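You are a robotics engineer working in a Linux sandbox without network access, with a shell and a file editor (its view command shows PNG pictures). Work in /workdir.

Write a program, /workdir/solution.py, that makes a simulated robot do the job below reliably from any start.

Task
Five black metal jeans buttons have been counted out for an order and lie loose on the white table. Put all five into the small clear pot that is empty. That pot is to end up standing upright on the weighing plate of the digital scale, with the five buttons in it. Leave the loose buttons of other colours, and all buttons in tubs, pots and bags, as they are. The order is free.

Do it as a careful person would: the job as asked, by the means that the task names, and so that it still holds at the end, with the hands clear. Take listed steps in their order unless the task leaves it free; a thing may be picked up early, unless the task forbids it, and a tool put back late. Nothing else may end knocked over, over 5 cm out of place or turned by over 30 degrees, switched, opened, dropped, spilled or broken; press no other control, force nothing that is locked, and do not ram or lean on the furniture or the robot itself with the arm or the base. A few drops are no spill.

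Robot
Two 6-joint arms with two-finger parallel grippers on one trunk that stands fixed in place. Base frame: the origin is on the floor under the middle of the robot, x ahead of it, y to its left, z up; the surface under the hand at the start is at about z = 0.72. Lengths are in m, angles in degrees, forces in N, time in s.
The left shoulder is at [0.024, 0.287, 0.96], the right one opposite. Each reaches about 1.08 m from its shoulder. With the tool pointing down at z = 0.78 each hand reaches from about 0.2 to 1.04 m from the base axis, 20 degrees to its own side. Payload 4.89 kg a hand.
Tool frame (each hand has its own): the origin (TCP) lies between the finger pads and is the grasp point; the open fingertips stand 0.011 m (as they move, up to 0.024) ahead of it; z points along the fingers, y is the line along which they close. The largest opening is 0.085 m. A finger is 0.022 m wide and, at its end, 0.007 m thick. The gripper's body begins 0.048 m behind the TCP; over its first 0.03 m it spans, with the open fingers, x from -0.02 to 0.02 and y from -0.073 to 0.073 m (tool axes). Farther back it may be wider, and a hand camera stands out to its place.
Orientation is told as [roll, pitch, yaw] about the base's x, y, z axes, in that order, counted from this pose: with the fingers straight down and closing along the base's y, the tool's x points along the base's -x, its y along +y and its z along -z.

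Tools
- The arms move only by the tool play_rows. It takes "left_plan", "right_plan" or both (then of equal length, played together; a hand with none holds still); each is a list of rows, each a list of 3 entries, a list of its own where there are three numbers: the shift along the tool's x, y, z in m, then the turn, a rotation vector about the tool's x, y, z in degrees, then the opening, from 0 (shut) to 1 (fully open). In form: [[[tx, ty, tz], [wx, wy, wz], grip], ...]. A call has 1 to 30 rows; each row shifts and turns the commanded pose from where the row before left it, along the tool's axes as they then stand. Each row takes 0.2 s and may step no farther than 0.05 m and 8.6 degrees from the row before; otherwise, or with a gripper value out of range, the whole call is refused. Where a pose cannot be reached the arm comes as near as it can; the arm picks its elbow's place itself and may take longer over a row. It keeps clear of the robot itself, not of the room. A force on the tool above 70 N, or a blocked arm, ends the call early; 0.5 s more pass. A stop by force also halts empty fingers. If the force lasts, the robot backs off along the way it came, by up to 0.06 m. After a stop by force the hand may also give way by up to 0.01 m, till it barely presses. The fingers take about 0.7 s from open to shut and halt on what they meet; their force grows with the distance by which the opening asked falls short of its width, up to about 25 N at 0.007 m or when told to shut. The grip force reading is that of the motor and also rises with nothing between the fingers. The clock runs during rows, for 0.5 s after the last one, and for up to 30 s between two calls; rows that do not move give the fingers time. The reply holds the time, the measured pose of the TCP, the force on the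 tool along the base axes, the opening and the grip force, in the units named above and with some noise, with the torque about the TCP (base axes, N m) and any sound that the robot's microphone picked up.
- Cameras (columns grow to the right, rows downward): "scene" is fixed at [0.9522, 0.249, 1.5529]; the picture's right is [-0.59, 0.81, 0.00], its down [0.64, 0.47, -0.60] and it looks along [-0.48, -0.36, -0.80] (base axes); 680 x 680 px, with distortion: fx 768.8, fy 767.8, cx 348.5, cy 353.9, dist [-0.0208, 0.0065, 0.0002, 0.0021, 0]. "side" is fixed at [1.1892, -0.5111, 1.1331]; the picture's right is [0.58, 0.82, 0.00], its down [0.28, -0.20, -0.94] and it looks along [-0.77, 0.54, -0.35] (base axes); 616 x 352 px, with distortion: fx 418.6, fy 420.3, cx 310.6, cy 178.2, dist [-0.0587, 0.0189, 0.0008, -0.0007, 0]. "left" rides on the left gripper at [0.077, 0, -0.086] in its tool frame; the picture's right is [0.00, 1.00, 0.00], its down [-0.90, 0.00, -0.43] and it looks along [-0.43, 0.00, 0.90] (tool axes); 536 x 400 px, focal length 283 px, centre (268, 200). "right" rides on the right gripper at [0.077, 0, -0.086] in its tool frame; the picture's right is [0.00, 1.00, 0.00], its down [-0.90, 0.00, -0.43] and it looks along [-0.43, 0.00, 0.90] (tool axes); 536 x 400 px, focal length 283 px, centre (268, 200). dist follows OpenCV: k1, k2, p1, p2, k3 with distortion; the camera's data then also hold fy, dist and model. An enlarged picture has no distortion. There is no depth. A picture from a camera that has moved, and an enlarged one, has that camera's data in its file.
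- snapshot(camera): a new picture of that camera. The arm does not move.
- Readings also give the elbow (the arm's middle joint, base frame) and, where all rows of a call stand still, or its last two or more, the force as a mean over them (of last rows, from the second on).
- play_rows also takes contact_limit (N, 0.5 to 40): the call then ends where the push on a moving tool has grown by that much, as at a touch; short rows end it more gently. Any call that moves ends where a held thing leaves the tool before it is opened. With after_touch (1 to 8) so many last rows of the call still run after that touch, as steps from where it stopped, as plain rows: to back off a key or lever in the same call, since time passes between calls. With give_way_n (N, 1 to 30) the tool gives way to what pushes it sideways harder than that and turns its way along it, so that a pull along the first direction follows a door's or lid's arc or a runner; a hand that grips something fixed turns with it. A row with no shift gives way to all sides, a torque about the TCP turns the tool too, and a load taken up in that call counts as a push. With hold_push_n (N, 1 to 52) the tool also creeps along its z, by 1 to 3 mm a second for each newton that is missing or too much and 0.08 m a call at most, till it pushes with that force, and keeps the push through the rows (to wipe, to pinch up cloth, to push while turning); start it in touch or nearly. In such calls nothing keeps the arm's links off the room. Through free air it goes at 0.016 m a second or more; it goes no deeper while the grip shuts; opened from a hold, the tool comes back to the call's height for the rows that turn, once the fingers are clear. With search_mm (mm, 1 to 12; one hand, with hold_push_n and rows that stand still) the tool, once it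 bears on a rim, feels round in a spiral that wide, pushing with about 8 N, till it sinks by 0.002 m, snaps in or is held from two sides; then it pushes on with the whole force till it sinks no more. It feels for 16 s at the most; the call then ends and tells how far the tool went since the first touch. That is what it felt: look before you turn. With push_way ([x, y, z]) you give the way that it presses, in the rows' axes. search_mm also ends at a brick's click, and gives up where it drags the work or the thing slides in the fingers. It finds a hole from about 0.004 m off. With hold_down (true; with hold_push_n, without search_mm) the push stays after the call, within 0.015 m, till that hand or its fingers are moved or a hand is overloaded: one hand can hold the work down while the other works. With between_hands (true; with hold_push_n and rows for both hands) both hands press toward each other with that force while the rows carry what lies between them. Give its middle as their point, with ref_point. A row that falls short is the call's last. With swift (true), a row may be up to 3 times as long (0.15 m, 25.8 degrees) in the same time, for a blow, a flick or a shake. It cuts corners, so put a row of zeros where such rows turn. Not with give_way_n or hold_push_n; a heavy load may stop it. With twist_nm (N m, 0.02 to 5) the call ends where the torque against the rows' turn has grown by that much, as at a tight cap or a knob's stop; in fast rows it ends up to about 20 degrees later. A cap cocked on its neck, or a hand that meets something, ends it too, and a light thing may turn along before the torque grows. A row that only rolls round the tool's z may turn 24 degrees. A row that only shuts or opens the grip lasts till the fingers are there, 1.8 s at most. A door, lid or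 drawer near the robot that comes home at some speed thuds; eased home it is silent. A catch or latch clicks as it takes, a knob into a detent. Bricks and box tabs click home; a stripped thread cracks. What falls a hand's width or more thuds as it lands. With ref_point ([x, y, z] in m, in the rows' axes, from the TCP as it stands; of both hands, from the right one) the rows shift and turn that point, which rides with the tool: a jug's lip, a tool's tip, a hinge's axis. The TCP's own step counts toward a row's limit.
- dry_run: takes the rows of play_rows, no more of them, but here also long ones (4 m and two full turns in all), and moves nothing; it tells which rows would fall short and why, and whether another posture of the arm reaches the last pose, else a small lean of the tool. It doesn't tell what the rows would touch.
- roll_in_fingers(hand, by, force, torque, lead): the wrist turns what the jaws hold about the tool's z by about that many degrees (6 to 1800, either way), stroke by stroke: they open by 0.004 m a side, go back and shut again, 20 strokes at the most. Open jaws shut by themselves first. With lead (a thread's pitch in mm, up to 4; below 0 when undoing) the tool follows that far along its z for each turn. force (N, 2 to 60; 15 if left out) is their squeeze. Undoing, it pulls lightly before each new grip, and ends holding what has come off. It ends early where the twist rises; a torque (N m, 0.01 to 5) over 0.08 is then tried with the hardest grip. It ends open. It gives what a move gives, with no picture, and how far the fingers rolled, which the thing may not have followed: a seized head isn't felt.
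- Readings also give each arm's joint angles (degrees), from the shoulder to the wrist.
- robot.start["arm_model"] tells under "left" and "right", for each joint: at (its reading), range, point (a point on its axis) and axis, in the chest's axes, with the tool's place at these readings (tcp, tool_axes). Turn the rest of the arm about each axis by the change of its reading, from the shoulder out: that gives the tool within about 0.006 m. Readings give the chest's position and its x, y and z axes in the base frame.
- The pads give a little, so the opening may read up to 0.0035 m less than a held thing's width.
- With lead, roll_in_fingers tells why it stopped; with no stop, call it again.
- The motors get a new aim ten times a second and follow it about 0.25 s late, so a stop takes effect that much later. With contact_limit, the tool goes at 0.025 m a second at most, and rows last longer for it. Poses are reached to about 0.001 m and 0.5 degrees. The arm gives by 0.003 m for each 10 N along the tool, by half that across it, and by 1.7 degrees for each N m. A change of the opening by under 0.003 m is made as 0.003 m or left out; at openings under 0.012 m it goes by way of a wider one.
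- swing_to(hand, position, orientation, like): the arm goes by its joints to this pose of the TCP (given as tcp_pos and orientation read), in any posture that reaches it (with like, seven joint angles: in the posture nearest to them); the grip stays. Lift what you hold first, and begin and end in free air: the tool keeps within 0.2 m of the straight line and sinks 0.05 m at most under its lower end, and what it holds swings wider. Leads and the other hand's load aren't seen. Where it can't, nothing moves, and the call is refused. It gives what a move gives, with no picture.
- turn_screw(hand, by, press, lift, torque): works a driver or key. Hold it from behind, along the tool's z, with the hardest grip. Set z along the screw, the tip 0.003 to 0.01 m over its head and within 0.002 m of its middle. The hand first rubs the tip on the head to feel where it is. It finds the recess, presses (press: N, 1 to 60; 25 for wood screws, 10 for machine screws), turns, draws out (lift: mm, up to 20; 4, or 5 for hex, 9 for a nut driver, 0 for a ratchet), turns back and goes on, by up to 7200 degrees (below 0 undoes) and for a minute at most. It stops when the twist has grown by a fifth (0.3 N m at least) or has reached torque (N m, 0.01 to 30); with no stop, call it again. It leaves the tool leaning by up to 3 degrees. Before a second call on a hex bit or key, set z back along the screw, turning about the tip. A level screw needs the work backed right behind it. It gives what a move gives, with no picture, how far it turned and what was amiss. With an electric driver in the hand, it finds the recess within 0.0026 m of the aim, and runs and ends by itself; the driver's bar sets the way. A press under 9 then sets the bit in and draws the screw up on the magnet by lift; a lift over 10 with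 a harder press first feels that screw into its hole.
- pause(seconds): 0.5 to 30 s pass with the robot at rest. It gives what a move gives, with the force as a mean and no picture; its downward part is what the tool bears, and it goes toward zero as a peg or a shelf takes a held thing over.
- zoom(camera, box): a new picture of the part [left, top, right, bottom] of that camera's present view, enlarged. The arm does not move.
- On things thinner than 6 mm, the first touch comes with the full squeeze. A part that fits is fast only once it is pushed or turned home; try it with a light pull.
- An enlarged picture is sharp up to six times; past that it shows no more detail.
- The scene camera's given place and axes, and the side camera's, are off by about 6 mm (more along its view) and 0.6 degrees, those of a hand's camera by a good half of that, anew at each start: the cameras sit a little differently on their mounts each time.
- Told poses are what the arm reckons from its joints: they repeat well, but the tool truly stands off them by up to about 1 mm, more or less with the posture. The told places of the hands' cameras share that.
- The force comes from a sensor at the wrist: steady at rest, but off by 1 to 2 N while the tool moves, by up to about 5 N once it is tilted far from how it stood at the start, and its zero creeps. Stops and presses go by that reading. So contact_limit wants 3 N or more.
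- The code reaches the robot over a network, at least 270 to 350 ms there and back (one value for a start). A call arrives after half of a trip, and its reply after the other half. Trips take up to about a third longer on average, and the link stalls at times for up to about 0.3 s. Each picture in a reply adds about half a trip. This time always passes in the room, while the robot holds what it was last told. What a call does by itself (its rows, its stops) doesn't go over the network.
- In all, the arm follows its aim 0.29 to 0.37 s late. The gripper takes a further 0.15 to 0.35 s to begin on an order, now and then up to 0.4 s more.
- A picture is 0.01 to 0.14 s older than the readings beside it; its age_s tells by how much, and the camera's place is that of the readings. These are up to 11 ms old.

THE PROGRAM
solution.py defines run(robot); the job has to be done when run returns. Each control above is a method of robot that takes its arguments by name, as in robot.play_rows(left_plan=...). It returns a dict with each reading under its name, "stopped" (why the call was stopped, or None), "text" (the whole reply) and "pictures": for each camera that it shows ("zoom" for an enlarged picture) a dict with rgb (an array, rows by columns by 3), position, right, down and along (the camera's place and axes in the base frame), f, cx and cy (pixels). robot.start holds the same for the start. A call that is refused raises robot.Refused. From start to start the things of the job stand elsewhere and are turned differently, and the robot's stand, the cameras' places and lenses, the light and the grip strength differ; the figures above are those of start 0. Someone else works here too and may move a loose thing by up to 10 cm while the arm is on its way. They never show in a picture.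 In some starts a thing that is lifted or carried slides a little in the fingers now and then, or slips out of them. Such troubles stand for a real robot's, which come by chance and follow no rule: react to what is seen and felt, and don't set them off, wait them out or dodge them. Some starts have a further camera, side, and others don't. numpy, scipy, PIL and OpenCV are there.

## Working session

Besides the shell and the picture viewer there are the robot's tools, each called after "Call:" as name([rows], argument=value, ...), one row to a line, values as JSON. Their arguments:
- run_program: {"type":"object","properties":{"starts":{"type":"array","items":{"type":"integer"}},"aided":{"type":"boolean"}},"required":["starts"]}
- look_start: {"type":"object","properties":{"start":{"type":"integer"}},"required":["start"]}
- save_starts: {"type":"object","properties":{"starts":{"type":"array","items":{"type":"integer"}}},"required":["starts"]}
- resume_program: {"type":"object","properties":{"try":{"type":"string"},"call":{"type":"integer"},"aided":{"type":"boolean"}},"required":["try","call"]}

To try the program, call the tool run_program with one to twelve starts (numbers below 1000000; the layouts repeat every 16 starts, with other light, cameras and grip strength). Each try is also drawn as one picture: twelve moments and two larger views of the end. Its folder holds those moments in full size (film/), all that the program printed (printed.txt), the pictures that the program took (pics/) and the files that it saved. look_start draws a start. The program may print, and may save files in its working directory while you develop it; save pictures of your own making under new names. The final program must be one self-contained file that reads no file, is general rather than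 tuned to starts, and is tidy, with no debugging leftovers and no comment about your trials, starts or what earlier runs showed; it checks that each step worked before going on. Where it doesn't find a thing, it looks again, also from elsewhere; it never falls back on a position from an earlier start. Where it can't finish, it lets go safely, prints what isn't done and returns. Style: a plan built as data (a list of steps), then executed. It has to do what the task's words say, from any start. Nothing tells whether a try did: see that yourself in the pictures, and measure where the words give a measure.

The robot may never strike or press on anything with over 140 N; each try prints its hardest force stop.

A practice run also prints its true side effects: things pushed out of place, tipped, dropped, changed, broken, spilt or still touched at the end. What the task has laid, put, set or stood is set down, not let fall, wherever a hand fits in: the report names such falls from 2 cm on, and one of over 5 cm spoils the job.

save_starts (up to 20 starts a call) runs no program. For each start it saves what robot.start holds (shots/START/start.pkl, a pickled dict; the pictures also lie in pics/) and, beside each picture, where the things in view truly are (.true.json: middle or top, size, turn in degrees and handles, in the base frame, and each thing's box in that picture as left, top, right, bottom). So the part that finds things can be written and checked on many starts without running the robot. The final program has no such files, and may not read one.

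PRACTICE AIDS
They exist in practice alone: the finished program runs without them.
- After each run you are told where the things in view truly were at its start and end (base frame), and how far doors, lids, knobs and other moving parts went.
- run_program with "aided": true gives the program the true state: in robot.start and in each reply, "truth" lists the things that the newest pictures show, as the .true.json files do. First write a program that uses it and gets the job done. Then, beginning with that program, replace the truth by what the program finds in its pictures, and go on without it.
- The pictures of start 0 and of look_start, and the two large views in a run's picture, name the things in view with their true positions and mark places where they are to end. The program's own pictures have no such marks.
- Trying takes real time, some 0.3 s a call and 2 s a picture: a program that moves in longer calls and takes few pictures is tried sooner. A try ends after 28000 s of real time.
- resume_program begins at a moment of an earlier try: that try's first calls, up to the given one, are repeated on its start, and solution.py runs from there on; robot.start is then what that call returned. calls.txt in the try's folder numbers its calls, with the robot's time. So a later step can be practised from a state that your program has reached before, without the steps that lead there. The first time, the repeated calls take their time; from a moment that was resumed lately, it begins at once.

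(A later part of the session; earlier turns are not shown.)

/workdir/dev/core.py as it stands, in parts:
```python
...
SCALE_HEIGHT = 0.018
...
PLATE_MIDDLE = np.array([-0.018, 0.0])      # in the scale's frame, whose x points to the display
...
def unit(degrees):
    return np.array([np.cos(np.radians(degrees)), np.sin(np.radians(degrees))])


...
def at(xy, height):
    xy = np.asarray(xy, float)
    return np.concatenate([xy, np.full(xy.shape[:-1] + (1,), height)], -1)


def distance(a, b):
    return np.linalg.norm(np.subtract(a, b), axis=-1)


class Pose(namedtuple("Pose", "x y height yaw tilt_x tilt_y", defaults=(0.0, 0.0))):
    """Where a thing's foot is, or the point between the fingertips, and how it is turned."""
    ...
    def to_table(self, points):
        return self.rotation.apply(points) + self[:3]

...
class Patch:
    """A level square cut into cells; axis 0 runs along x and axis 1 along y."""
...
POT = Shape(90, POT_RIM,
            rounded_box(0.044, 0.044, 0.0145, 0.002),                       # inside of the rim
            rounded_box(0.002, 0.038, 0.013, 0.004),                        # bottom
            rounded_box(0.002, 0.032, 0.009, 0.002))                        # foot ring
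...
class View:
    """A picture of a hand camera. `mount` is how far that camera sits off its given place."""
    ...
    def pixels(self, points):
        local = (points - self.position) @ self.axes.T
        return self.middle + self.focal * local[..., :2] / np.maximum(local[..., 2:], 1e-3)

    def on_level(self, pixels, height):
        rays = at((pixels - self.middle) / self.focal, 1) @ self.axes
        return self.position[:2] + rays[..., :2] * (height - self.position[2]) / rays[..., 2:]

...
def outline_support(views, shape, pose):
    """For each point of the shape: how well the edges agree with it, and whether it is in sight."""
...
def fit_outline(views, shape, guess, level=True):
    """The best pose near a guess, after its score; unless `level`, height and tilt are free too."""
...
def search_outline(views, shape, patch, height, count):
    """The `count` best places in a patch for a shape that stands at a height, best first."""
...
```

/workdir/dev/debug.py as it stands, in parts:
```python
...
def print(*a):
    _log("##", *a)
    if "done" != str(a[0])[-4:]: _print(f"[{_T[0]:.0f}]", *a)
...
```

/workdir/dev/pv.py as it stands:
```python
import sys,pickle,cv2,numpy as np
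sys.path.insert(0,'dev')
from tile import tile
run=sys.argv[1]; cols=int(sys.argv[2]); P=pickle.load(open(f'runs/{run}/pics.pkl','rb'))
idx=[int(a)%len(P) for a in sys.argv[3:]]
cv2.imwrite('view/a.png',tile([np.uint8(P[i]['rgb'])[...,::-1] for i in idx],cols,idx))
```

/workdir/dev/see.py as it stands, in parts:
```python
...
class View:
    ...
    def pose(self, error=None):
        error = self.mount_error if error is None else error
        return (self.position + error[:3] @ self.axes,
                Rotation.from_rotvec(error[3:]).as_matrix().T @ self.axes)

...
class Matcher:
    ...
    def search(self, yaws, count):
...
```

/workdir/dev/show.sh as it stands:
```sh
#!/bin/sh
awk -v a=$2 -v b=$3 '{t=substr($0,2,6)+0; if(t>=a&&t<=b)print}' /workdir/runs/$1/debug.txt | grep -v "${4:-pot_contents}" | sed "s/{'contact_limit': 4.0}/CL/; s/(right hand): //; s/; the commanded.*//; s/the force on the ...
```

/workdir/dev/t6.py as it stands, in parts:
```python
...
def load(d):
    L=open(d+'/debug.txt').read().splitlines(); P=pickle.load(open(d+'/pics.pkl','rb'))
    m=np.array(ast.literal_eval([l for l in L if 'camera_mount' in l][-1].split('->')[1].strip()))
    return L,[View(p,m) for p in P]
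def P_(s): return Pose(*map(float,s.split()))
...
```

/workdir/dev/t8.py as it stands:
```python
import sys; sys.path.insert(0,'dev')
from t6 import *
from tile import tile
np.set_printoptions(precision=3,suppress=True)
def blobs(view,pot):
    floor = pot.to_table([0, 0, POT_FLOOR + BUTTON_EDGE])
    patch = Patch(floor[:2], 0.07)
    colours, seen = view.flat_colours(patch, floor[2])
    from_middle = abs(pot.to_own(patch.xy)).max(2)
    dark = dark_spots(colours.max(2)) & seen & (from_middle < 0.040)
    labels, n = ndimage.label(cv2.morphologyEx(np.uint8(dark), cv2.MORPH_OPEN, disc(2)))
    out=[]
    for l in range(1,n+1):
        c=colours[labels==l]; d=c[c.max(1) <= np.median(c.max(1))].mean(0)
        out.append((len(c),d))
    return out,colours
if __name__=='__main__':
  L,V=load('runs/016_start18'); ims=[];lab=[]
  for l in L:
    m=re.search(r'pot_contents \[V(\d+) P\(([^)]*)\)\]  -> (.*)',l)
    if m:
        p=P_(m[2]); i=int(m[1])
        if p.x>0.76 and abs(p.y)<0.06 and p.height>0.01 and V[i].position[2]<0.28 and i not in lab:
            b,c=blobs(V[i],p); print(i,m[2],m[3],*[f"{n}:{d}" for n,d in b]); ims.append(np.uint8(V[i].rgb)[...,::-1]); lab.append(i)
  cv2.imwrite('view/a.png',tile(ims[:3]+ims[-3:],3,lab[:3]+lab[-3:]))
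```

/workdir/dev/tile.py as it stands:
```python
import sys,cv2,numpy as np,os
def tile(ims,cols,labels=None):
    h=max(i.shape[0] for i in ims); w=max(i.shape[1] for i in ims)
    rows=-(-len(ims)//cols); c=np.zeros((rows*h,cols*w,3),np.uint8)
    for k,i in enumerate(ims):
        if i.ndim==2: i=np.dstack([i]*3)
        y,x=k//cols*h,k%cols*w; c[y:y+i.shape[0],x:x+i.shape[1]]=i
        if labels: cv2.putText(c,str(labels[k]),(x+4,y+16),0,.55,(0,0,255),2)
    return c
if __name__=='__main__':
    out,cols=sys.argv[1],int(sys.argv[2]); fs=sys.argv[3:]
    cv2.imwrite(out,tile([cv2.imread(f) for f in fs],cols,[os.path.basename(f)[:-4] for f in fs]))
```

View /workdir/view/a.png

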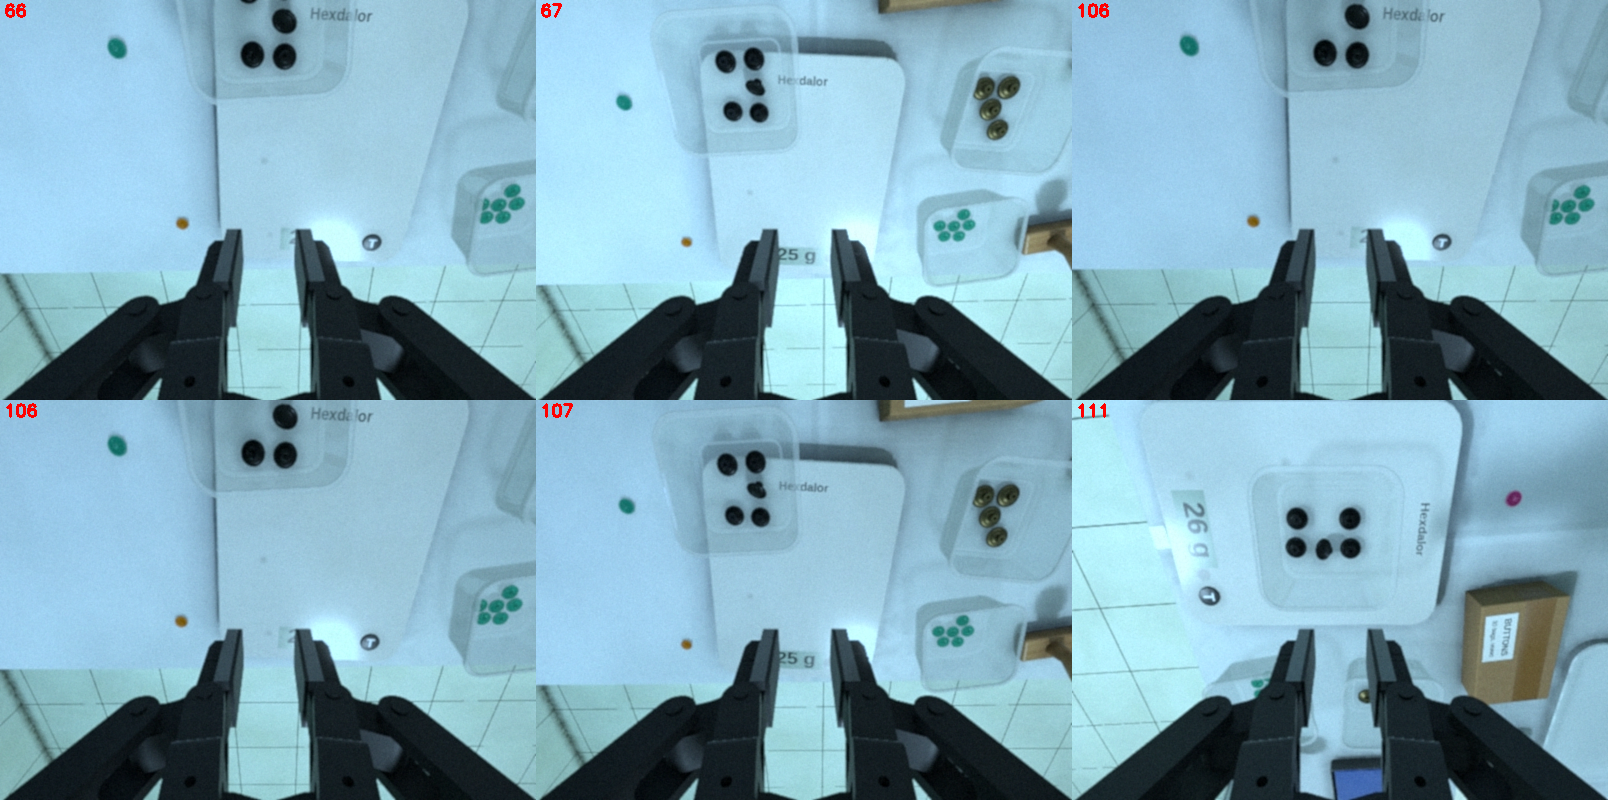

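```bash
cd /workdir && grep -h "fit_free" runs/016_start{16,25,28,23,20}/debug.txt | awk '{t=substr($0,2,6)+0} t>265' | cut -c1-110 | awk '{print}' | head -90
```

```text
[ 281.7] fit_free [V42] [0.1280 P(0.7453 0.0290 -0.0045 -2.1 0.2 -0.7)]
[ 284.0] fit_free [V42 V43] [0.3219 P(0.6751 -0.0667 0.0130 87.8 0.4 -7.0)]
[ 286.5] fit_free [V42 V43 V44] [0.3561 P(0.6751 -0.0664 0.0123 -1.8 0.2 -8.5)]
[ 299.2] fit_free [V47] [0.4276 P(0.6754 -0.0658 0.0131 -1.8 1.6 -7.2)]
[ 301.5] fit_free [V47 V48] [0.3448 P(0.6762 -0.0660 0.0142 -2.7 2.5 -9.5)]
[ 304.0] fit_free [V47 V48 V49] [0.4097 P(0.6791 -0.0663 0.0154 88.3 0.9 -15.2)]
[ 334.7] fit_free [V53] [0.3084 P(0.6912 -0.0516 0.0187 -1.4 0.2 -21.7)]
[ 337.0] fit_free [V53 V54] [0.3143 P(0.6910 -0.0515 0.0178 86.9 -0.8 -19.9)]
[ 339.7] fit_free [V53 V54 V55] [0.3418 P(0.6933 -0.0516 0.0178 87.5 -1.0 -23.4)]
[ 368.4] fit_free [V59] [0.4198 P(0.7950 0.0057 0.0184 87.2 0.7 3.8)]
[ 271.4] fit_free [V39] [0.7212 P(0.7137 -0.1229 -0.0012 82.6 -0.1 -0.9)]
[ 301.6] fit_free [V43] [0.5023 P(0.7772 -0.0574 0.0136 -1.7 0.4 -2.0)]
[ 303.8] fit_free [V43 V44] [0.3988 P(0.7715 -0.0575 0.0131 -0.3 0.8 4.4)]
[ 314.8] fit_free [V47] [0.4497 P(0.7775 -0.0554 0.0040 0.2 1.0 -3.5)]
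[ 324.1] fit_free [V50] [0.4753 P(0.7863 -0.0570 0.0115 -2.2 -0.3 -22.0)]
[ 333.8] fit_free [V53] [0.4179 P(0.7779 -0.0554 0.0026 -1.7 2.9 -4.9)]
[ 344.1] fit_free [V56] [0.4192 P(0.7768 -0.0551 0.0001 -0.7 2.2 -5.0)]
[ 352.8] fit_free [V59] [0.4378 P(0.7779 -0.0558 0.0027 -0.5 1.3 -4.0)]
[ 361.6] fit_free [V62] [0.3714 P(0.7773 -0.0558 0.0019 -1.9 2.6 -3.1)]
[ 279.2] fit_free [V47] [0.7495 P(0.7442 -0.1279 0.0009 12.3 0.3 -0.3)]
[ 308.4] fit_free [V51] [0.3431 P(0.8077 -0.0867 0.0046 2.0 9.5 0.5)]
[ 319.0] fit_free [V54] [0.4637 P(0.8018 -0.0814 0.0163 4.6 18.1 -6.5)]
[ 321.0] fit_free [V54 V55] [0.5182 P(0.8012 -0.0815 0.0163 3.7 17.9 -4.8)]
[ 323.5] fit_free [V54 V55 V56] [0.4680 P(0.8024 -0.0812 0.0159 2.7 22.6 -6.9)]
[ 327.7] fit_free [V57] [0.2864 P(0.8077 -0.0917 -0.0013 2.5 1.5 2.1)]
[ 329.7] fit_free [V57 V58] [0.4468 P(0.8014 -0.0822 0.0158 3.6 16.5 -4.9)]
[ 333.0] fit_free [V57 V58 V59] [0.4819 P(0.8015 -0.0819 0.0158 4.6 18.4 -4.9)]
[ 362.3] fit_free [V63] [0.6583 P(0.7221 -0.1006 0.0001 4.4 -0.3 0.6)]
[ 368.4] fit_free [V65] [0.6591 P(0.7226 -0.1020 0.0005 4.5 -3.2 -0.0)]
[ 766.9] fit_free [V153] [0.5319 P(0.7907 -0.0547 0.0146 -5.2 -1.7 -19.5)]
[ 769.3] fit_free [V153 V154] [0.2932 P(0.7791 -0.0555 0.0153 84.2 -1.5 0.5)]
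[ 772.5] fit_free [V153 V154 V155] [0.5011 P(0.7905 -0.0547 0.0142 87.1 -0.9 -20.6)]
[ 802.1] fit_free [V159] [0.6109 P(0.8963 0.0022 0.0207 86.1 0.8 0.8)]
[ 277.4] fit_free [V42] [0.6766 P(0.6360 -0.0192 0.0033 3.7 -5.2 0.6)]
[ 305.8] fit_free [V49] [0.7306 P(0.6438 0.0211 -0.0012 5.8 0.5 1.6)]
[ 318.2] fit_free [V51] [0.6933 P(0.6448 0.0208 -0.0004 5.8 0.6 0.5)]
[ 320.1] fit_free [V52] [0.7060 P(0.6447 0.0203 -0.0000 5.6 -0.2 0.4)]
[ 363.3] fit_free [V61] [0.7611 P(0.5965 0.0614 0.0004 6.0 -0.1 0.5)]
[ 383.1] fit_free [V64] [0.7396 P(0.5971 0.0600 0.0001 6.0 -0.8 0.3)]
[ 411.6] fit_free [V70] [0.7610 P(0.5971 0.0604 0.0008 6.0 -0.2 0.4)]
[ 465.1] fit_free [V79] [0.7527 P(0.5681 0.0814 0.0002 6.6 -0.7 0.3)]
[ 484.5] fit_free [V82] [0.7515 P(0.5686 0.0806 0.0003 6.7 -0.8 0.4)]
[ 506.5] fit_free [V86] [0.7552 P(0.5686 0.0809 0.0001 6.9 0.0 0.5)]
[ 528.8] fit_free [V90] [0.7607 P(0.5684 0.0809 0.0004 6.8 -0.1 0.5)]
[ 550.2] fit_free [V94] [0.7475 P(0.5688 0.0811 0.0002 6.8 -0.0 0.1)]
[ 572.0] fit_free [V98] [0.7602 P(0.5686 0.0809 0.0002 6.6 -0.3 0.6)]
[ 605.8] fit_free [V104] [0.7465 P(0.5690 0.0811 -0.0002 6.7 0.0 -0.0)]
[ 630.8] fit_free [V107] [0.7231 P(0.5349 0.0829 0.0001 6.8 -0.0 0.3)]
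[ 659.0] fit_free [V111] [0.7555 P(0.5361 0.0822 -0.0005 6.8 0.3 -0.4)]
[ 697.7] fit_free [V116] [0.4580 P(0.7786 0.0609 0.0187 -4.6 -0.2 9.1)]
[ 700.0] fit_free [V116 V117] [0.4008 P(0.7759 0.0618 0.0017 -3.7 0.4 10.9)]
[ 740.1] fit_free [V122] [0.4718 P(0.8370 0.0574 0.0181 -2.9 0.4 -0.5)]
[ 766.5] fit_free [V126] [0.5603 P(0.8964 0.0525 0.0201 87.2 0.3 -0.8)]
[ 310.6] fit_free [V52] [0.7245 P(0.5785 -0.0294 -0.0013 18.7 0.5 0.7)]
[ 333.6] fit_free [V55] [0.7621 P(0.5797 -0.0295 -0.0006 19.0 0.2 -0.2)]
[ 362.0] fit_free [V61] [0.7550 P(0.5796 -0.0298 -0.0001 19.1 0.1 0.1)]
[ 400.0] fit_free [V68] [0.6895 P(0.5495 0.0109 -0.0005 18.9 -0.1 0.8)]
[ 421.6] fit_free [V71] [0.7416 P(0.5509 0.0110 -0.0010 19.3 0.8 -0.1)]
[ 460.4] fit_free [V78] [0.7459 P(0.5506 0.0107 -0.0007 19.0 0.6 0.3)]
[ 492.1] fit_free [V82] [0.6174 P(0.7700 0.0039 0.0178 2.0 -0.4 -0.2)]
[ 520.4] fit_free [V86] [0.5584 P(0.7663 0.0046 0.0180 2.0 0.8 -0.2)]
[ 546.0] fit_free [V90] [0.5905 P(0.8500 0.0036 0.0169 86.1 0.1 -4.1)]
```

```bash
cd /workdir && cat > dev/t9.py <<'E'
import sys,time; sys.path.insert(0,'dev')
from t6 import *
from scipy.optimize import differential_evolution
F=lambda r:"%.2f (%.4f %.4f %.4f %5.1f %5.1f %5.1f)"%(r[0],*r[1][:3],(r[1][3]+45)%90-45,*r[1][4:])
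def multi(views,pose,tilts=(20,),n=8):
    fits=[fit_outline(views,POT,pose,False)]
    for t in tilts:
      for d in np.arange(0,360,360/n):
        g=Pose(*pose.xy,0.04*np.sin(np.radians(t)),pose.yaw,*(t*unit(d+pose.yaw)))
        mid=views[0].on_level(views[0].pixels(pose.to_table([0,0,0.025])),g.to_table([0,0,0.025])[2])
        g=Pose(*(g.xy+mid-g.to_table([0,0,0.025])[:2]),*g[2:])
        fits.append(fit_outline(views,POT,fit_outline(views,POT,g)[1],False))
    return max(fits)
def de(views,pose,seed=0,pop=6,it=80):
    def P(x):
        g=Pose(*np.add(pose,[x[0],x[1],0,x[3],x[4],x[5]]))._replace(height=x[2])
        return Pose(*(2*g.xy-g.to_table([0,0,0.044])[:2]),*g[2:])
    r=differential_evolution(lambda x:-outline_support(views,POT,P(x))[0].mean(),[(-.015,.015),(-.015,.015),(0,0.022),(-7,7),(-28,28),(-28,28)],popsize=pop,maxiter=it,seed=seed,polish=False,tol=0.01,recombination=0.5)
    return fit_outline(views,POT,P(r.x),False)
C=[('016_start25',[(43,44),(47,),(50,),(53,)],(0.775,-0.056)),('016_start16',[(42,43,44),(47,48,49),(53,54,55),(47,),(53,)],(0.68,-0.06)),
('016_start28',[(51,),(54,55,56),(57,58,59),(57,),(153,154),(153,154,155)],(0.79,-0.07)),('016_start23',[(27,28,29)],(.636,-.015)),('016_start23',[(116,117),(122,)],(.80,.06))]
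if __name__=='__main__':
  for d,sets,xy in C:
    L,V=load('runs/'+d)
    for s in sets:
        vs=[V[i] for i in s]
        lv=max(search_outline(vs,POT,Patch(np.array(xy),0.15,0.002),h,2)[0] for h in (0,SCALE_HEIGHT))
        t0=time.time(); a=multi(vs,lv[1]); t1=time.time(); b=de(vs,lv[1]); t2=time.time()
        print(d[-2:],s,F(lv),'\n     ',F(a),'%.1fs'%(t1-t0),F(b),'%.1fs'%(t2-t1))
E
OMP_NUM_THREADS=1 python dev/t9.py
```

```text
25 (43, 44) 0.38 (0.7742 -0.0580 0.0180  -2.0   0.0   0.0) 
      0.48 (0.7849 -0.0574 0.0152  -2.3   0.2 -17.8) 0.8s 0.48 (0.7849 -0.0576 0.0149  -2.6  -0.1 -17.6) 1.2s
25 (47,) 0.39 (0.7760 -0.0558 0.0000   1.0   0.0   0.0) 
      0.48 (0.7869 -0.0570 0.0121  -2.1  -0.2 -19.7) 1.1s 0.48 (0.7868 -0.0569 0.0121  -2.2  -0.2 -19.8) 0.9s
25 (50,) 0.36 (0.7760 -0.0541 0.0000   2.9   0.0   0.0) 
      0.48 (0.7861 -0.0565 0.0106  -2.5   0.3 -21.0) 0.7s 0.48 (0.7864 -0.0567 0.0113  -2.2   0.4 -21.7) 1.2s
25 (53,) 0.39 (0.7757 -0.0561 0.0000  -0.0   0.0   0.0) 
      0.51 (0.7862 -0.0570 0.0118  -1.6  -0.2 -19.0) 0.7s 0.50 (0.7863 -0.0569 0.0115  -2.0   0.2 -21.1) 0.7s
16 (42, 43, 44) 0.29 (0.6686 -0.0668 0.0180  -1.2   0.0   0.0) 
      0.37 (0.6791 -0.0664 0.0143  -2.3   0.3 -14.9) 1.5s 0.37 (0.6791 -0.0664 0.0145  -2.4   0.5 -15.0) 0.8s
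16 (47, 48, 49) 0.33 (0.6701 -0.0665 0.0180  -3.1   0.0   0.0) 
      0.41 (0.6790 -0.0662 0.0151  -1.6   1.1 -15.1) 1.4s 0.41 (0.6790 -0.0663 0.0153  -1.7   1.0 -15.0) 1.4s
16 (53, 54, 55) 0.22 (0.6775 -0.0513 0.0180  -2.2   0.0   0.0) 
      0.34 (0.6898 -0.0515 0.0171  -2.6   1.2 -18.2) 1.1s 0.34 (0.6907 -0.0514 0.0175  -3.0  -0.5 -19.4) 1.0s
16 (47,) 0.38 (0.6710 -0.0660 0.0180  -4.9   0.0   0.0) 
      0.42 (0.6750 -0.0664 0.0131  -4.0  -1.4  -6.1) 0.4s 0.41 (0.6781 -0.0666 0.0127  -2.8  -0.8 -11.8) 0.5s
16 (53,) 0.20 (0.6803 -0.0513 0.0180  -1.7   0.0   0.0) 
      0.38 (0.6891 -0.0519 0.0130  -3.2  -1.8 -15.2) 0.4s 0.34 (0.6929 -0.0517 0.0158  -2.2  -1.9 -22.1) 0.6s
28 (51,) 0.29 (0.8083 -0.0919 0.0000   1.7   0.0   0.0) 
      0.51 (0.8018 -0.0818 0.0165   4.1  17.1  -4.9) 0.8s 0.46 (0.8017 -0.0799 0.0174   4.6  21.8  -4.9) 0.4s
28 (54, 55, 56) 0.30 (0.7981 -0.0948 0.0180   6.0   0.0   0.0) 
      0.52 (0.8015 -0.0817 0.0163   4.2  17.3  -5.5) 1.1s 0.52 (0.8014 -0.0815 0.0162   4.0  17.8  -5.3) 1.6s
28 (57, 58, 59) 0.27 (0.7978 -0.0925 0.0180  -0.1   0.0   0.0) 
      0.49 (0.8014 -0.0822 0.0161   4.2  16.4  -4.9) 1.8s 0.49 (0.8021 -0.0819 0.0164   4.7  16.9  -6.0) 1.1s
28 (57,) 0.27 (0.8090 -0.0927 0.0000   1.2   0.0   0.0) 
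      0.45 (0.8016 -0.0814 0.0167   4.2  18.6  -5.0) 0.6s 0.45 (0.8016 -0.0815 0.0167   4.2  18.6  -5.1) 0.4s
28 (153, 154) 0.27 (0.7796 -0.0547 0.0180  -5.9   0.0   0.0) 
      0.52 (0.7918 -0.0550 0.0161  -5.8  -1.5 -21.4) 0.7s 0.50 (0.7917 -0.0549 0.0165  -4.9  -1.1 -22.8) 0.5s
28 (153, 154, 155) 0.33 (0.7766 -0.0557 0.0180  -3.0   0.0   0.0) 
      0.54 (0.7916 -0.0552 0.0157  -5.6  -1.5 -21.1) 0.9s 0.54 (0.7917 -0.0552 0.0159  -5.6  -1.6 -21.2) 0.6s
23 (27, 28, 29) 0.60 (0.6362 -0.0125 0.0000   3.5   0.0   0.0) 
      0.72 (0.6357 -0.0179 0.0054   3.6  -8.2   0.5) 1.0s 0.72 (0.6359 -0.0180 0.0057   3.6  -8.2   0.2) 0.8s
23 (116, 117) 0.37 (0.7856 0.0607 0.0180  -4.0   0.0   0.0) 
      0.48 (0.7969 0.0604 0.0144  -3.3  -0.8 -19.8) 1.6s 0.48 (0.7969 0.0603 0.0145  -3.3  -0.9 -19.9) 1.0s
23 (122,) 0.47 (0.8368 0.0572 0.0180  -3.0   0.0   0.0) 
      0.55 (0.8413 0.0575 0.0155  -2.3   0.4  -4.9) 1.0s 0.52 (0.8380 0.0571 0.0194  -2.6  -0.3  -1.8) 0.5s
```

```bash
cd /workdir && dev/show.sh 016_start28 296 372 "lower \[\|  play\|search_out\|fit_free\|picture" | cut -c1-150 | head -70; python dev/pv.py 016_start28 3 51 55 57 63 64 65
```

```text
[ 296.7] INJECT pot P(0.7723 -0.0726 0.0670 95.0 0.6 -7.9)
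[ 300.0] ## stand the pot on the weighing plate: done
[ 303.9] pot_contents [V50 P(0.8043 -0.1000 0.0000 82.7)]  -> C(3,674,False)
[ 303.9] pot_contents [V50 P(0.7922 -0.0945 0.0180 79.8)]  -> C(3,621,False)
[ 303.9] pot_contents [V50 P(0.8375 -0.0034 0.0180 68.2)]  -> C(0,0,False)
[ 308.4] pot_contents [V51 P(0.8083 -0.0920 0.0000 1.7)]  -> C(5,1019,False)
[ 308.4] inspect_pot [ [0.7922, -0.0945] -10.1507 5]  -> P(0.8083 -0.0920 0.0000 1.7)
[ 308.4] ## find the pot: done
[ 312.5] inspect_scale [ [0.9152, 0.0012]]  -> P(0.9151 0.0013 0.0000 356.1)
[ 315.7] is_still_there [V53 POT P(0.8083 -0.0920 0.0000 1.7)]  -> False
[ 319.0] pot_contents [V54 P(0.8018 -0.0814 0.0163 4.6 18.1 -6.5)]  -> C(4,838,False)
[ 321.0] pot_contents [V54 P(0.8012 -0.0815 0.0163 3.7 17.9 -4.8)]  -> C(4,834,False)
[ 321.0] pot_contents [V55 P(0.8012 -0.0815 0.0163 3.7 17.9 -4.8)]  -> C(4,864,False)
[ 323.5] pot_contents [V54 P(0.8024 -0.0812 0.0159 2.7 22.6 -6.9)]  -> C(4,837,False)
[ 323.5] pot_contents [V55 P(0.8024 -0.0812 0.0159 2.7 22.6 -6.9)]  -> C(3,846,False)
[ 323.5] pot_contents [V56 P(0.8024 -0.0812 0.0159 2.7 22.6 -6.9)]  -> C(4,824,False)
[ 323.5] inspect_pot [ [0.8083, -0.092] 91.7163 5]  -> P(0.8024 -0.0812 0.0159 2.7 22.6 -6.9)
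[ 323.5] confirm_pot []  RAISED Setback('the pot is not where it was seen')
[ 323.5] ## stand the pot on the weighing plate: the pot is not where it was seen
[ 327.7] pot_contents [V57 P(0.8088 -0.0927 0.0000 1.0)]  -> C(4,994,False)
[ 329.7] pot_contents [V57 P(0.8014 -0.0822 0.0158 3.6 16.5 -4.9)]  -> C(4,862,False)
[ 329.7] pot_contents [V58 P(0.8014 -0.0822 0.0158 3.6 16.5 -4.9)]  -> C(4,843,False)
[ 333.0] pot_contents [V57 P(0.8015 -0.0819 0.0158 4.6 18.4 -4.9)]  -> C(4,866,False)
[ 333.0] pot_contents [V58 P(0.8015 -0.0819 0.0158 4.6 18.4 -4.9)]  -> C(4,838,False)
[ 333.0] pot_contents [V59 P(0.8015 -0.0819 0.0158 4.6 18.4 -4.9)]  -> C(4,912,False)
[ 333.0] inspect_pot [ [0.8024, -0.0812] 2.6802 4]  -> P(0.8015 -0.0819 0.0158 4.6 18.4 -4.9)
[ 337.0] buttons_in [ V60 ]  -> [[0.8067, -0.1204]]
[ 337.0] ## find button 5: done
[ 343.6] is_still_there [V62 POT P(0.8015 -0.0819 0.0158 4.6 18.4 -4.9)]  -> True
[ 343.6] confirm_pot []  -> None
[ 362.3] pot_contents [V63 P(0.7224 -0.1005 0.0000 4.5)]  -> C(4,1003,False)
[ 362.3] inspect_pot [ [0.7215, -0.1019] 94.6412 4]  -> P(0.7224 -0.1005 0.0000 4.5)
[ 362.3] ## make room at button 5: done
[ 366.1] buttons_in [ V64 ]  -> []
[ 366.1] hover_over_button [ [0.8067, -0.1204]]  RAISED Setback('the button is not where it was seen')
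[ 366.1] ## pick up button 5: the button is not where it was seen
[ 368.4] pot_contents [V65 P(0.7228 -0.1003 0.0000 4.8)]  -> C(4,1002,False)
[ 368.4] inspect_pot [ [0.7224, -0.1005] 4.4859 4]  -> P(0.7228 -0.1003 0.0000 4.8)
[ 371.5] buttons_in [ V66 ]  -> []
```

View /workdir/view/a.png

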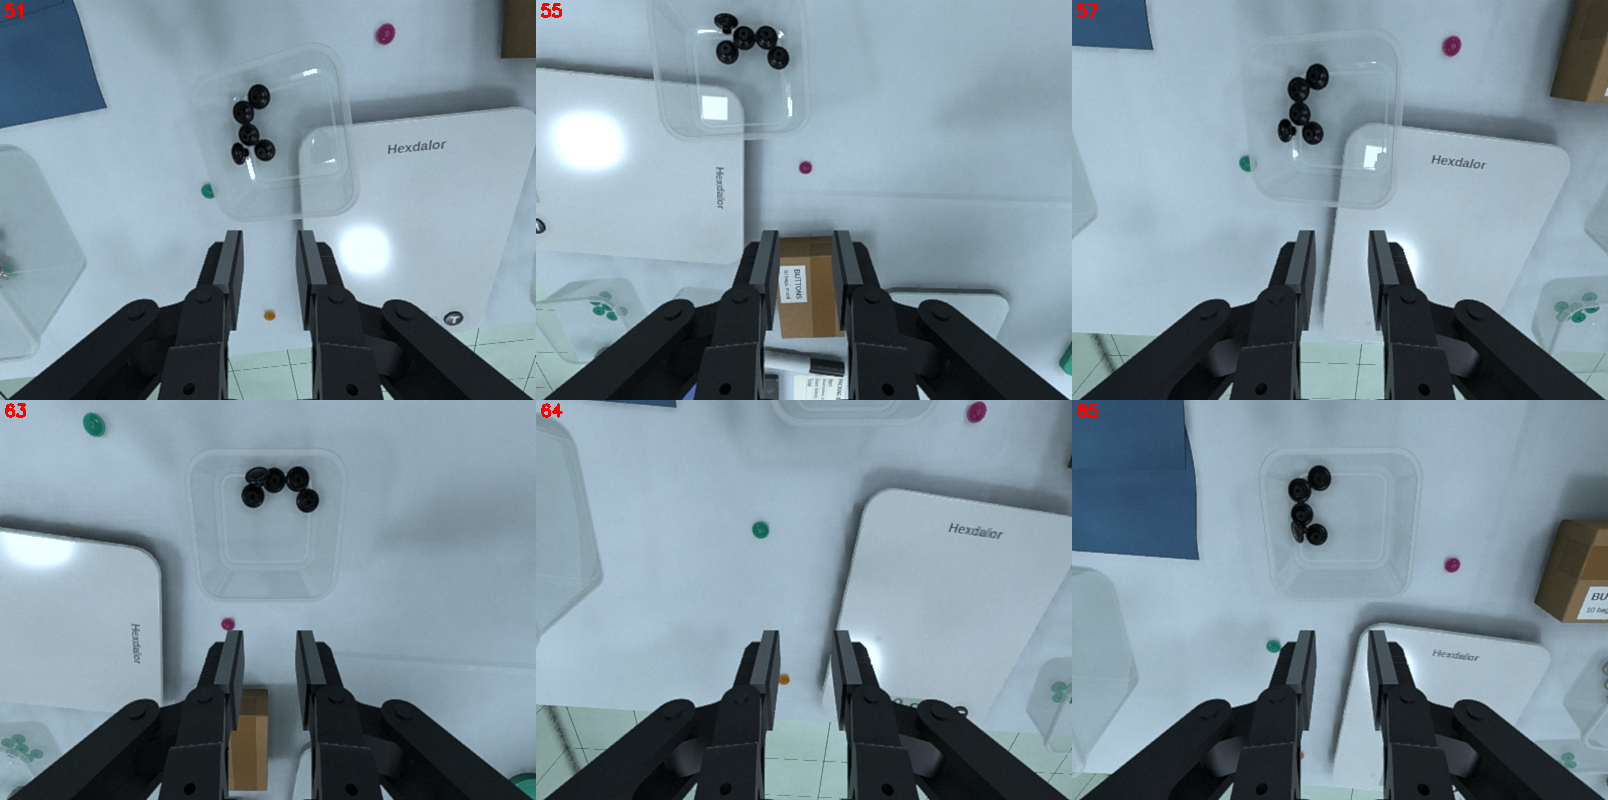

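```bash
cd /workdir && cat > dev/t10.py <<'E'
import sys; sys.path.insert(0,'dev')
from t8 import *
import os
for d in sorted(glob.glob('runs/015_*')+glob.glob('runs/016_*')+glob.glob('runs/008_*')+glob.glob('runs/007_start[01]')):
    L,V=load(d); A=[];B=[];O=[];seen=set(); sc=None
    for l in L:
        m=re.search(r'inspect_scale .* -> P\(([^)]*)\)',l)
        if m: sc=P_(m[1])
        m=re.search(r'pot_contents \[V(\d+) P\(([^)]*)\)\]  -> C\((\d+),(\d+),(\w+)',l)
        if m and V[int(m[1])].position[2]<0.28 and m[1] not in seen and m[5]=='False' and abs(P_(m[2]).tilt_y)+abs(P_(m[2]).tilt_x)==0:
            seen.add(m[1])
            for n,c in blobs(V[int(m[1])],P_(m[2]))[0]:
                if n>100: A.append(n/max(1,round(n/215))); B.append((c.max(),np.ptp(c)))
    pan=sc.to_table(at(PLATE_MIDDLE,0))[:2]; br=Pose(*(pan+[-0.042,0.174]),0,-6)
    for v in V:
        px=v.pixels(at(br.xy,0.005)); ang=np.degrees(np.arctan(distance(br.xy,v.position[:2])/v.position[2]))
        if 30<px[0]<506 and 30<px[1]<300 and ang<45:
            O+=[(c.max(),np.ptp(c)) for n,c in blobs(v,br)[0] if n>100]
    B=np.array(B);O=np.array(O)
    print(d[5:],'area',np.percentile(A,[0,10,50,90,100]).round(),'black max',B.max(0),'bronze min ptp',len(O),np.sort(O[:,1])[:3] if len(O) else '')
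E
OMP_NUM_THREADS=1 python dev/t10.py
```

```text
007_start0 area [209. 211. 214. 217. 222.] black max [0.099 0.006] bronze min ptp 12 [0.094 0.095 0.097]
007_start1 area [206. 206. 209. 212. 213.] black max [0.09  0.012] bronze min ptp 25 [0.113 0.116 0.118]
008_start2 area [203. 205. 209. 213. 213.] black max [0.098 0.005] bronze min ptp 9 [0.098 0.1   0.105]
008_start3 area [151. 205. 219. 222. 225.] black max [0.128 0.006] bronze min ptp 16 [0.098 0.101 0.103]
008_start4 area [210. 214. 216. 220. 220.] black max [0.083 0.007] bronze min ptp 12 [0.097 0.104 0.106]
008_start5 area [211. 211. 216. 218. 221.] black max [0.09  0.006] bronze min ptp 20 [0.084 0.085 0.091]
008_start6 area [210. 212. 215. 217. 220.] black max [0.095 0.009] bronze min ptp 13 [0.094 0.097 0.098]
008_start7 area [210. 210. 214. 222. 226.] black max [0.126 0.005] bronze min ptp 13 [0.095 0.098 0.099]
008_start8 area [209. 209. 218. 220. 221.] black max [0.091 0.008] bronze min ptp 15 [0.107 0.107 0.109]
008_start9 area [217. 218. 222. 229. 231.] black max [0.098 0.006] bronze min ptp 17 [0.11  0.111 0.111]
015_start10 area [210. 213. 218. 220. 222.] black max [0.086 0.007] bronze min ptp 12 [0.106 0.109 0.11 ]
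015_start11 area [212. 214. 217. 221. 224.] black max [0.084 0.007] bronze min ptp 14 [0.091 0.092 0.095]
015_start12 area [210. 210. 215. 220. 223.] black max [0.092 0.01 ] bronze min ptp 10 [0.098 0.099 0.103]
015_start13 area [215. 217. 223. 226. 228.] black max [0.066 0.005] bronze min ptp 17 [0.095 0.105 0.106]
015_start14 area [211. 213. 219. 224. 225.] black max [0.093 0.005] bronze min ptp 22 [0.11  0.112 0.115]
015_start15 area [214. 217. 220. 221. 223.] black max [0.081 0.007] bronze min ptp 12 [0.096 0.101 0.103]
015_start17 area [212. 216. 219. 221. 221.] black max [0.092 0.005] bronze min ptp 22 [0.079 0.09  0.091]
015_start19 area [210. 212. 216. 219. 224.] black max [0.096 0.008] bronze min ptp 13 [0.086 0.095 0.096]
016_start16 area [196. 213. 219. 226. 241.] black max [0.329 0.018] bronze min ptp 43 [0.106 0.11  0.112]
016_start18 area [151. 179. 208. 212. 216.] black max [0.138 0.037] bronze min ptp 47 [0.051 0.052 0.055]
016_start20 area [199. 204. 207. 212. 222.] black max [0.107 0.013] bronze min ptp 29 [0.112 0.117 0.119]
016_start23 area [155. 212. 221. 236. 240.] black max [0.101 0.009] bronze min ptp 52 [0.097 0.098 0.098]
016_start25 area [204. 206. 212. 222. 231.] black max [0.086 0.005] bronze min ptp 36 [0.098 0.099 0.1  ]
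016_start28 area [174. 201. 216. 226. 232.] black max [0.144 0.021] bronze min ptp 93 [0.083 0.084 0.085]
```

```bash
cd /workdir && ls shots | wc -l; ls shots/18 shots/18/pics; python - <<'E'
import json
print(json.dumps(json.load(open('shots/18/pics/000_right.true.json')))[:900])
E
cat > dev/t11.py <<'E'
import sys,pickle,glob; sys.path.insert(0,'dev')
from core import *
np.set_printoptions(precision=3,suppress=True)
R=[]
for d in glob.glob('shots/*'):
    S=pickle.load(open(d+'/start.pkl','rb'))
    for c in ('left','right'):
        v=View(S['pictures'][c],np.zeros(6))
        white=np.percentile(v.rgb[v.unhidden>0][::7],75,axis=0)
        fing=np.median(v.rgb[v.unhidden==0],axis=0)
        R.append((np.ptp(fing/white),d,c,white,fing,fing/white))
for r in sorted(R,key=lambda r:-r[0])[:16]: print('%.3f'%r[0],*r[1:])
print(np.percentile([r[5].max() for r in R],[0,10,50,90,100]))
E
python dev/t11.py
```

```text
56
shots/18:
pics
start.pkl

shots/18/pics:
000_left.json
000_left.png
000_left.true.json
000_right.json
000_right.png
000_right.true.json
000_scene.json
000_scene.png
000_scene.true.json
000_side.json
000_side.png
000_side.true.json
{"time_s": 0.0, "things": [{"name": "17 mm jeans button", "centre": [0.552, -0.064, 0.724], "size": [0.017, 0.016, 0.008], "yaw": 61.0, "tilt": 0, "foot_top_z": [0.72, 0.728]}, {"name": "weighing pot", "centre": [0.64, -0.11, 0.742], "size": [0.094, 0.094, 0.045], "yaw": 102.0, "tilt": 0, "foot_top_z": [0.72, 0.765], "box": [450, 84, 536, 178]}, {"name": "17 mm jeans button", "centre": [0.574, 0.061, 0.724], "size": [0.017, 0.016, 0.008], "yaw": 85.0, "tilt": 0, "foot_top_z": [0.72, 0.728]}, {"name": "17 mm jeans button", "centre": [0.572, -0.013, 0.724], "size": [0.017, 0.016, 0.008], "yaw": -150.0, "tilt": 0, "foot_top_z": [0.72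, 0.728]}, {"name": "17 mm jeans button", "centre": [0.505, -0.069, 0.724], "size": [0.017, 0.016, 0.008], "yaw": 15.0, "tilt": 0, "foot_top_z": [0.72, 0.728]}, {"name": "17 mm jeans button", "centre": [0.63, -0.029, 0.724], "size": [0.017, 0.016, 0.008], "yaw":
0.024 shots/18 right [164. 217. 243.] [19. 30. 34.] [0.116 0.138 0.14 ]
0.019 shots/28 right [152. 175. 189.] [22. 28. 31.] [0.145 0.16  0.164]
0.014 shots/12 right [147. 153. 156.] [20. 23. 23.] [0.136 0.15  0.147]
0.014 shots/41 right [154. 155. 150.] [26. 27. 24.] [0.169 0.174 0.16 ]
0.013 shots/50 right [164. 165. 151.] [26. 26. 22.] [0.159 0.158 0.146]
0.013 shots/15 right [147. 153. 153.] [26. 29. 29.] [0.177 0.19  0.19 ]
0.012 shots/48 left [189. 209. 205.] [30. 35. 35.] [0.159 0.167 0.171]
0.011 shots/19 left [185. 199. 198.] [25. 29. 29.] [0.135 0.146 0.146]
0.011 shots/52 right [198. 210. 210.] [27. 30. 31.] [0.136 0.143 0.148]
0.011 shots/44 right [178. 192. 189.] [24. 28. 27.] [0.135 0.146 0.143]
0.010 shots/47 left [221. 231. 232.] [32. 35. 36.] [0.145 0.152 0.155]
0.010 shots/27 right [202. 217. 215.] [28. 32. 32.] [0.139 0.147 0.149]
0.010 shots/36 left [195. 216. 209.] [26. 31. 30.] [0.133 0.144 0.144]
0.010 shots/27 left [178. 191. 187.] [22. 25. 25.] [0.124 0.131 0.134]
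0.010 shots/26 right [221. 226. 225.] [34. 37. 36.] [0.154 0.164 0.16 ]
0.010 shots/48 right [168. 178. 177.] [24. 27. 27.] [0.143 0.152 0.153]
[0.114 0.134 0.149 0.171 0.2  ]
```

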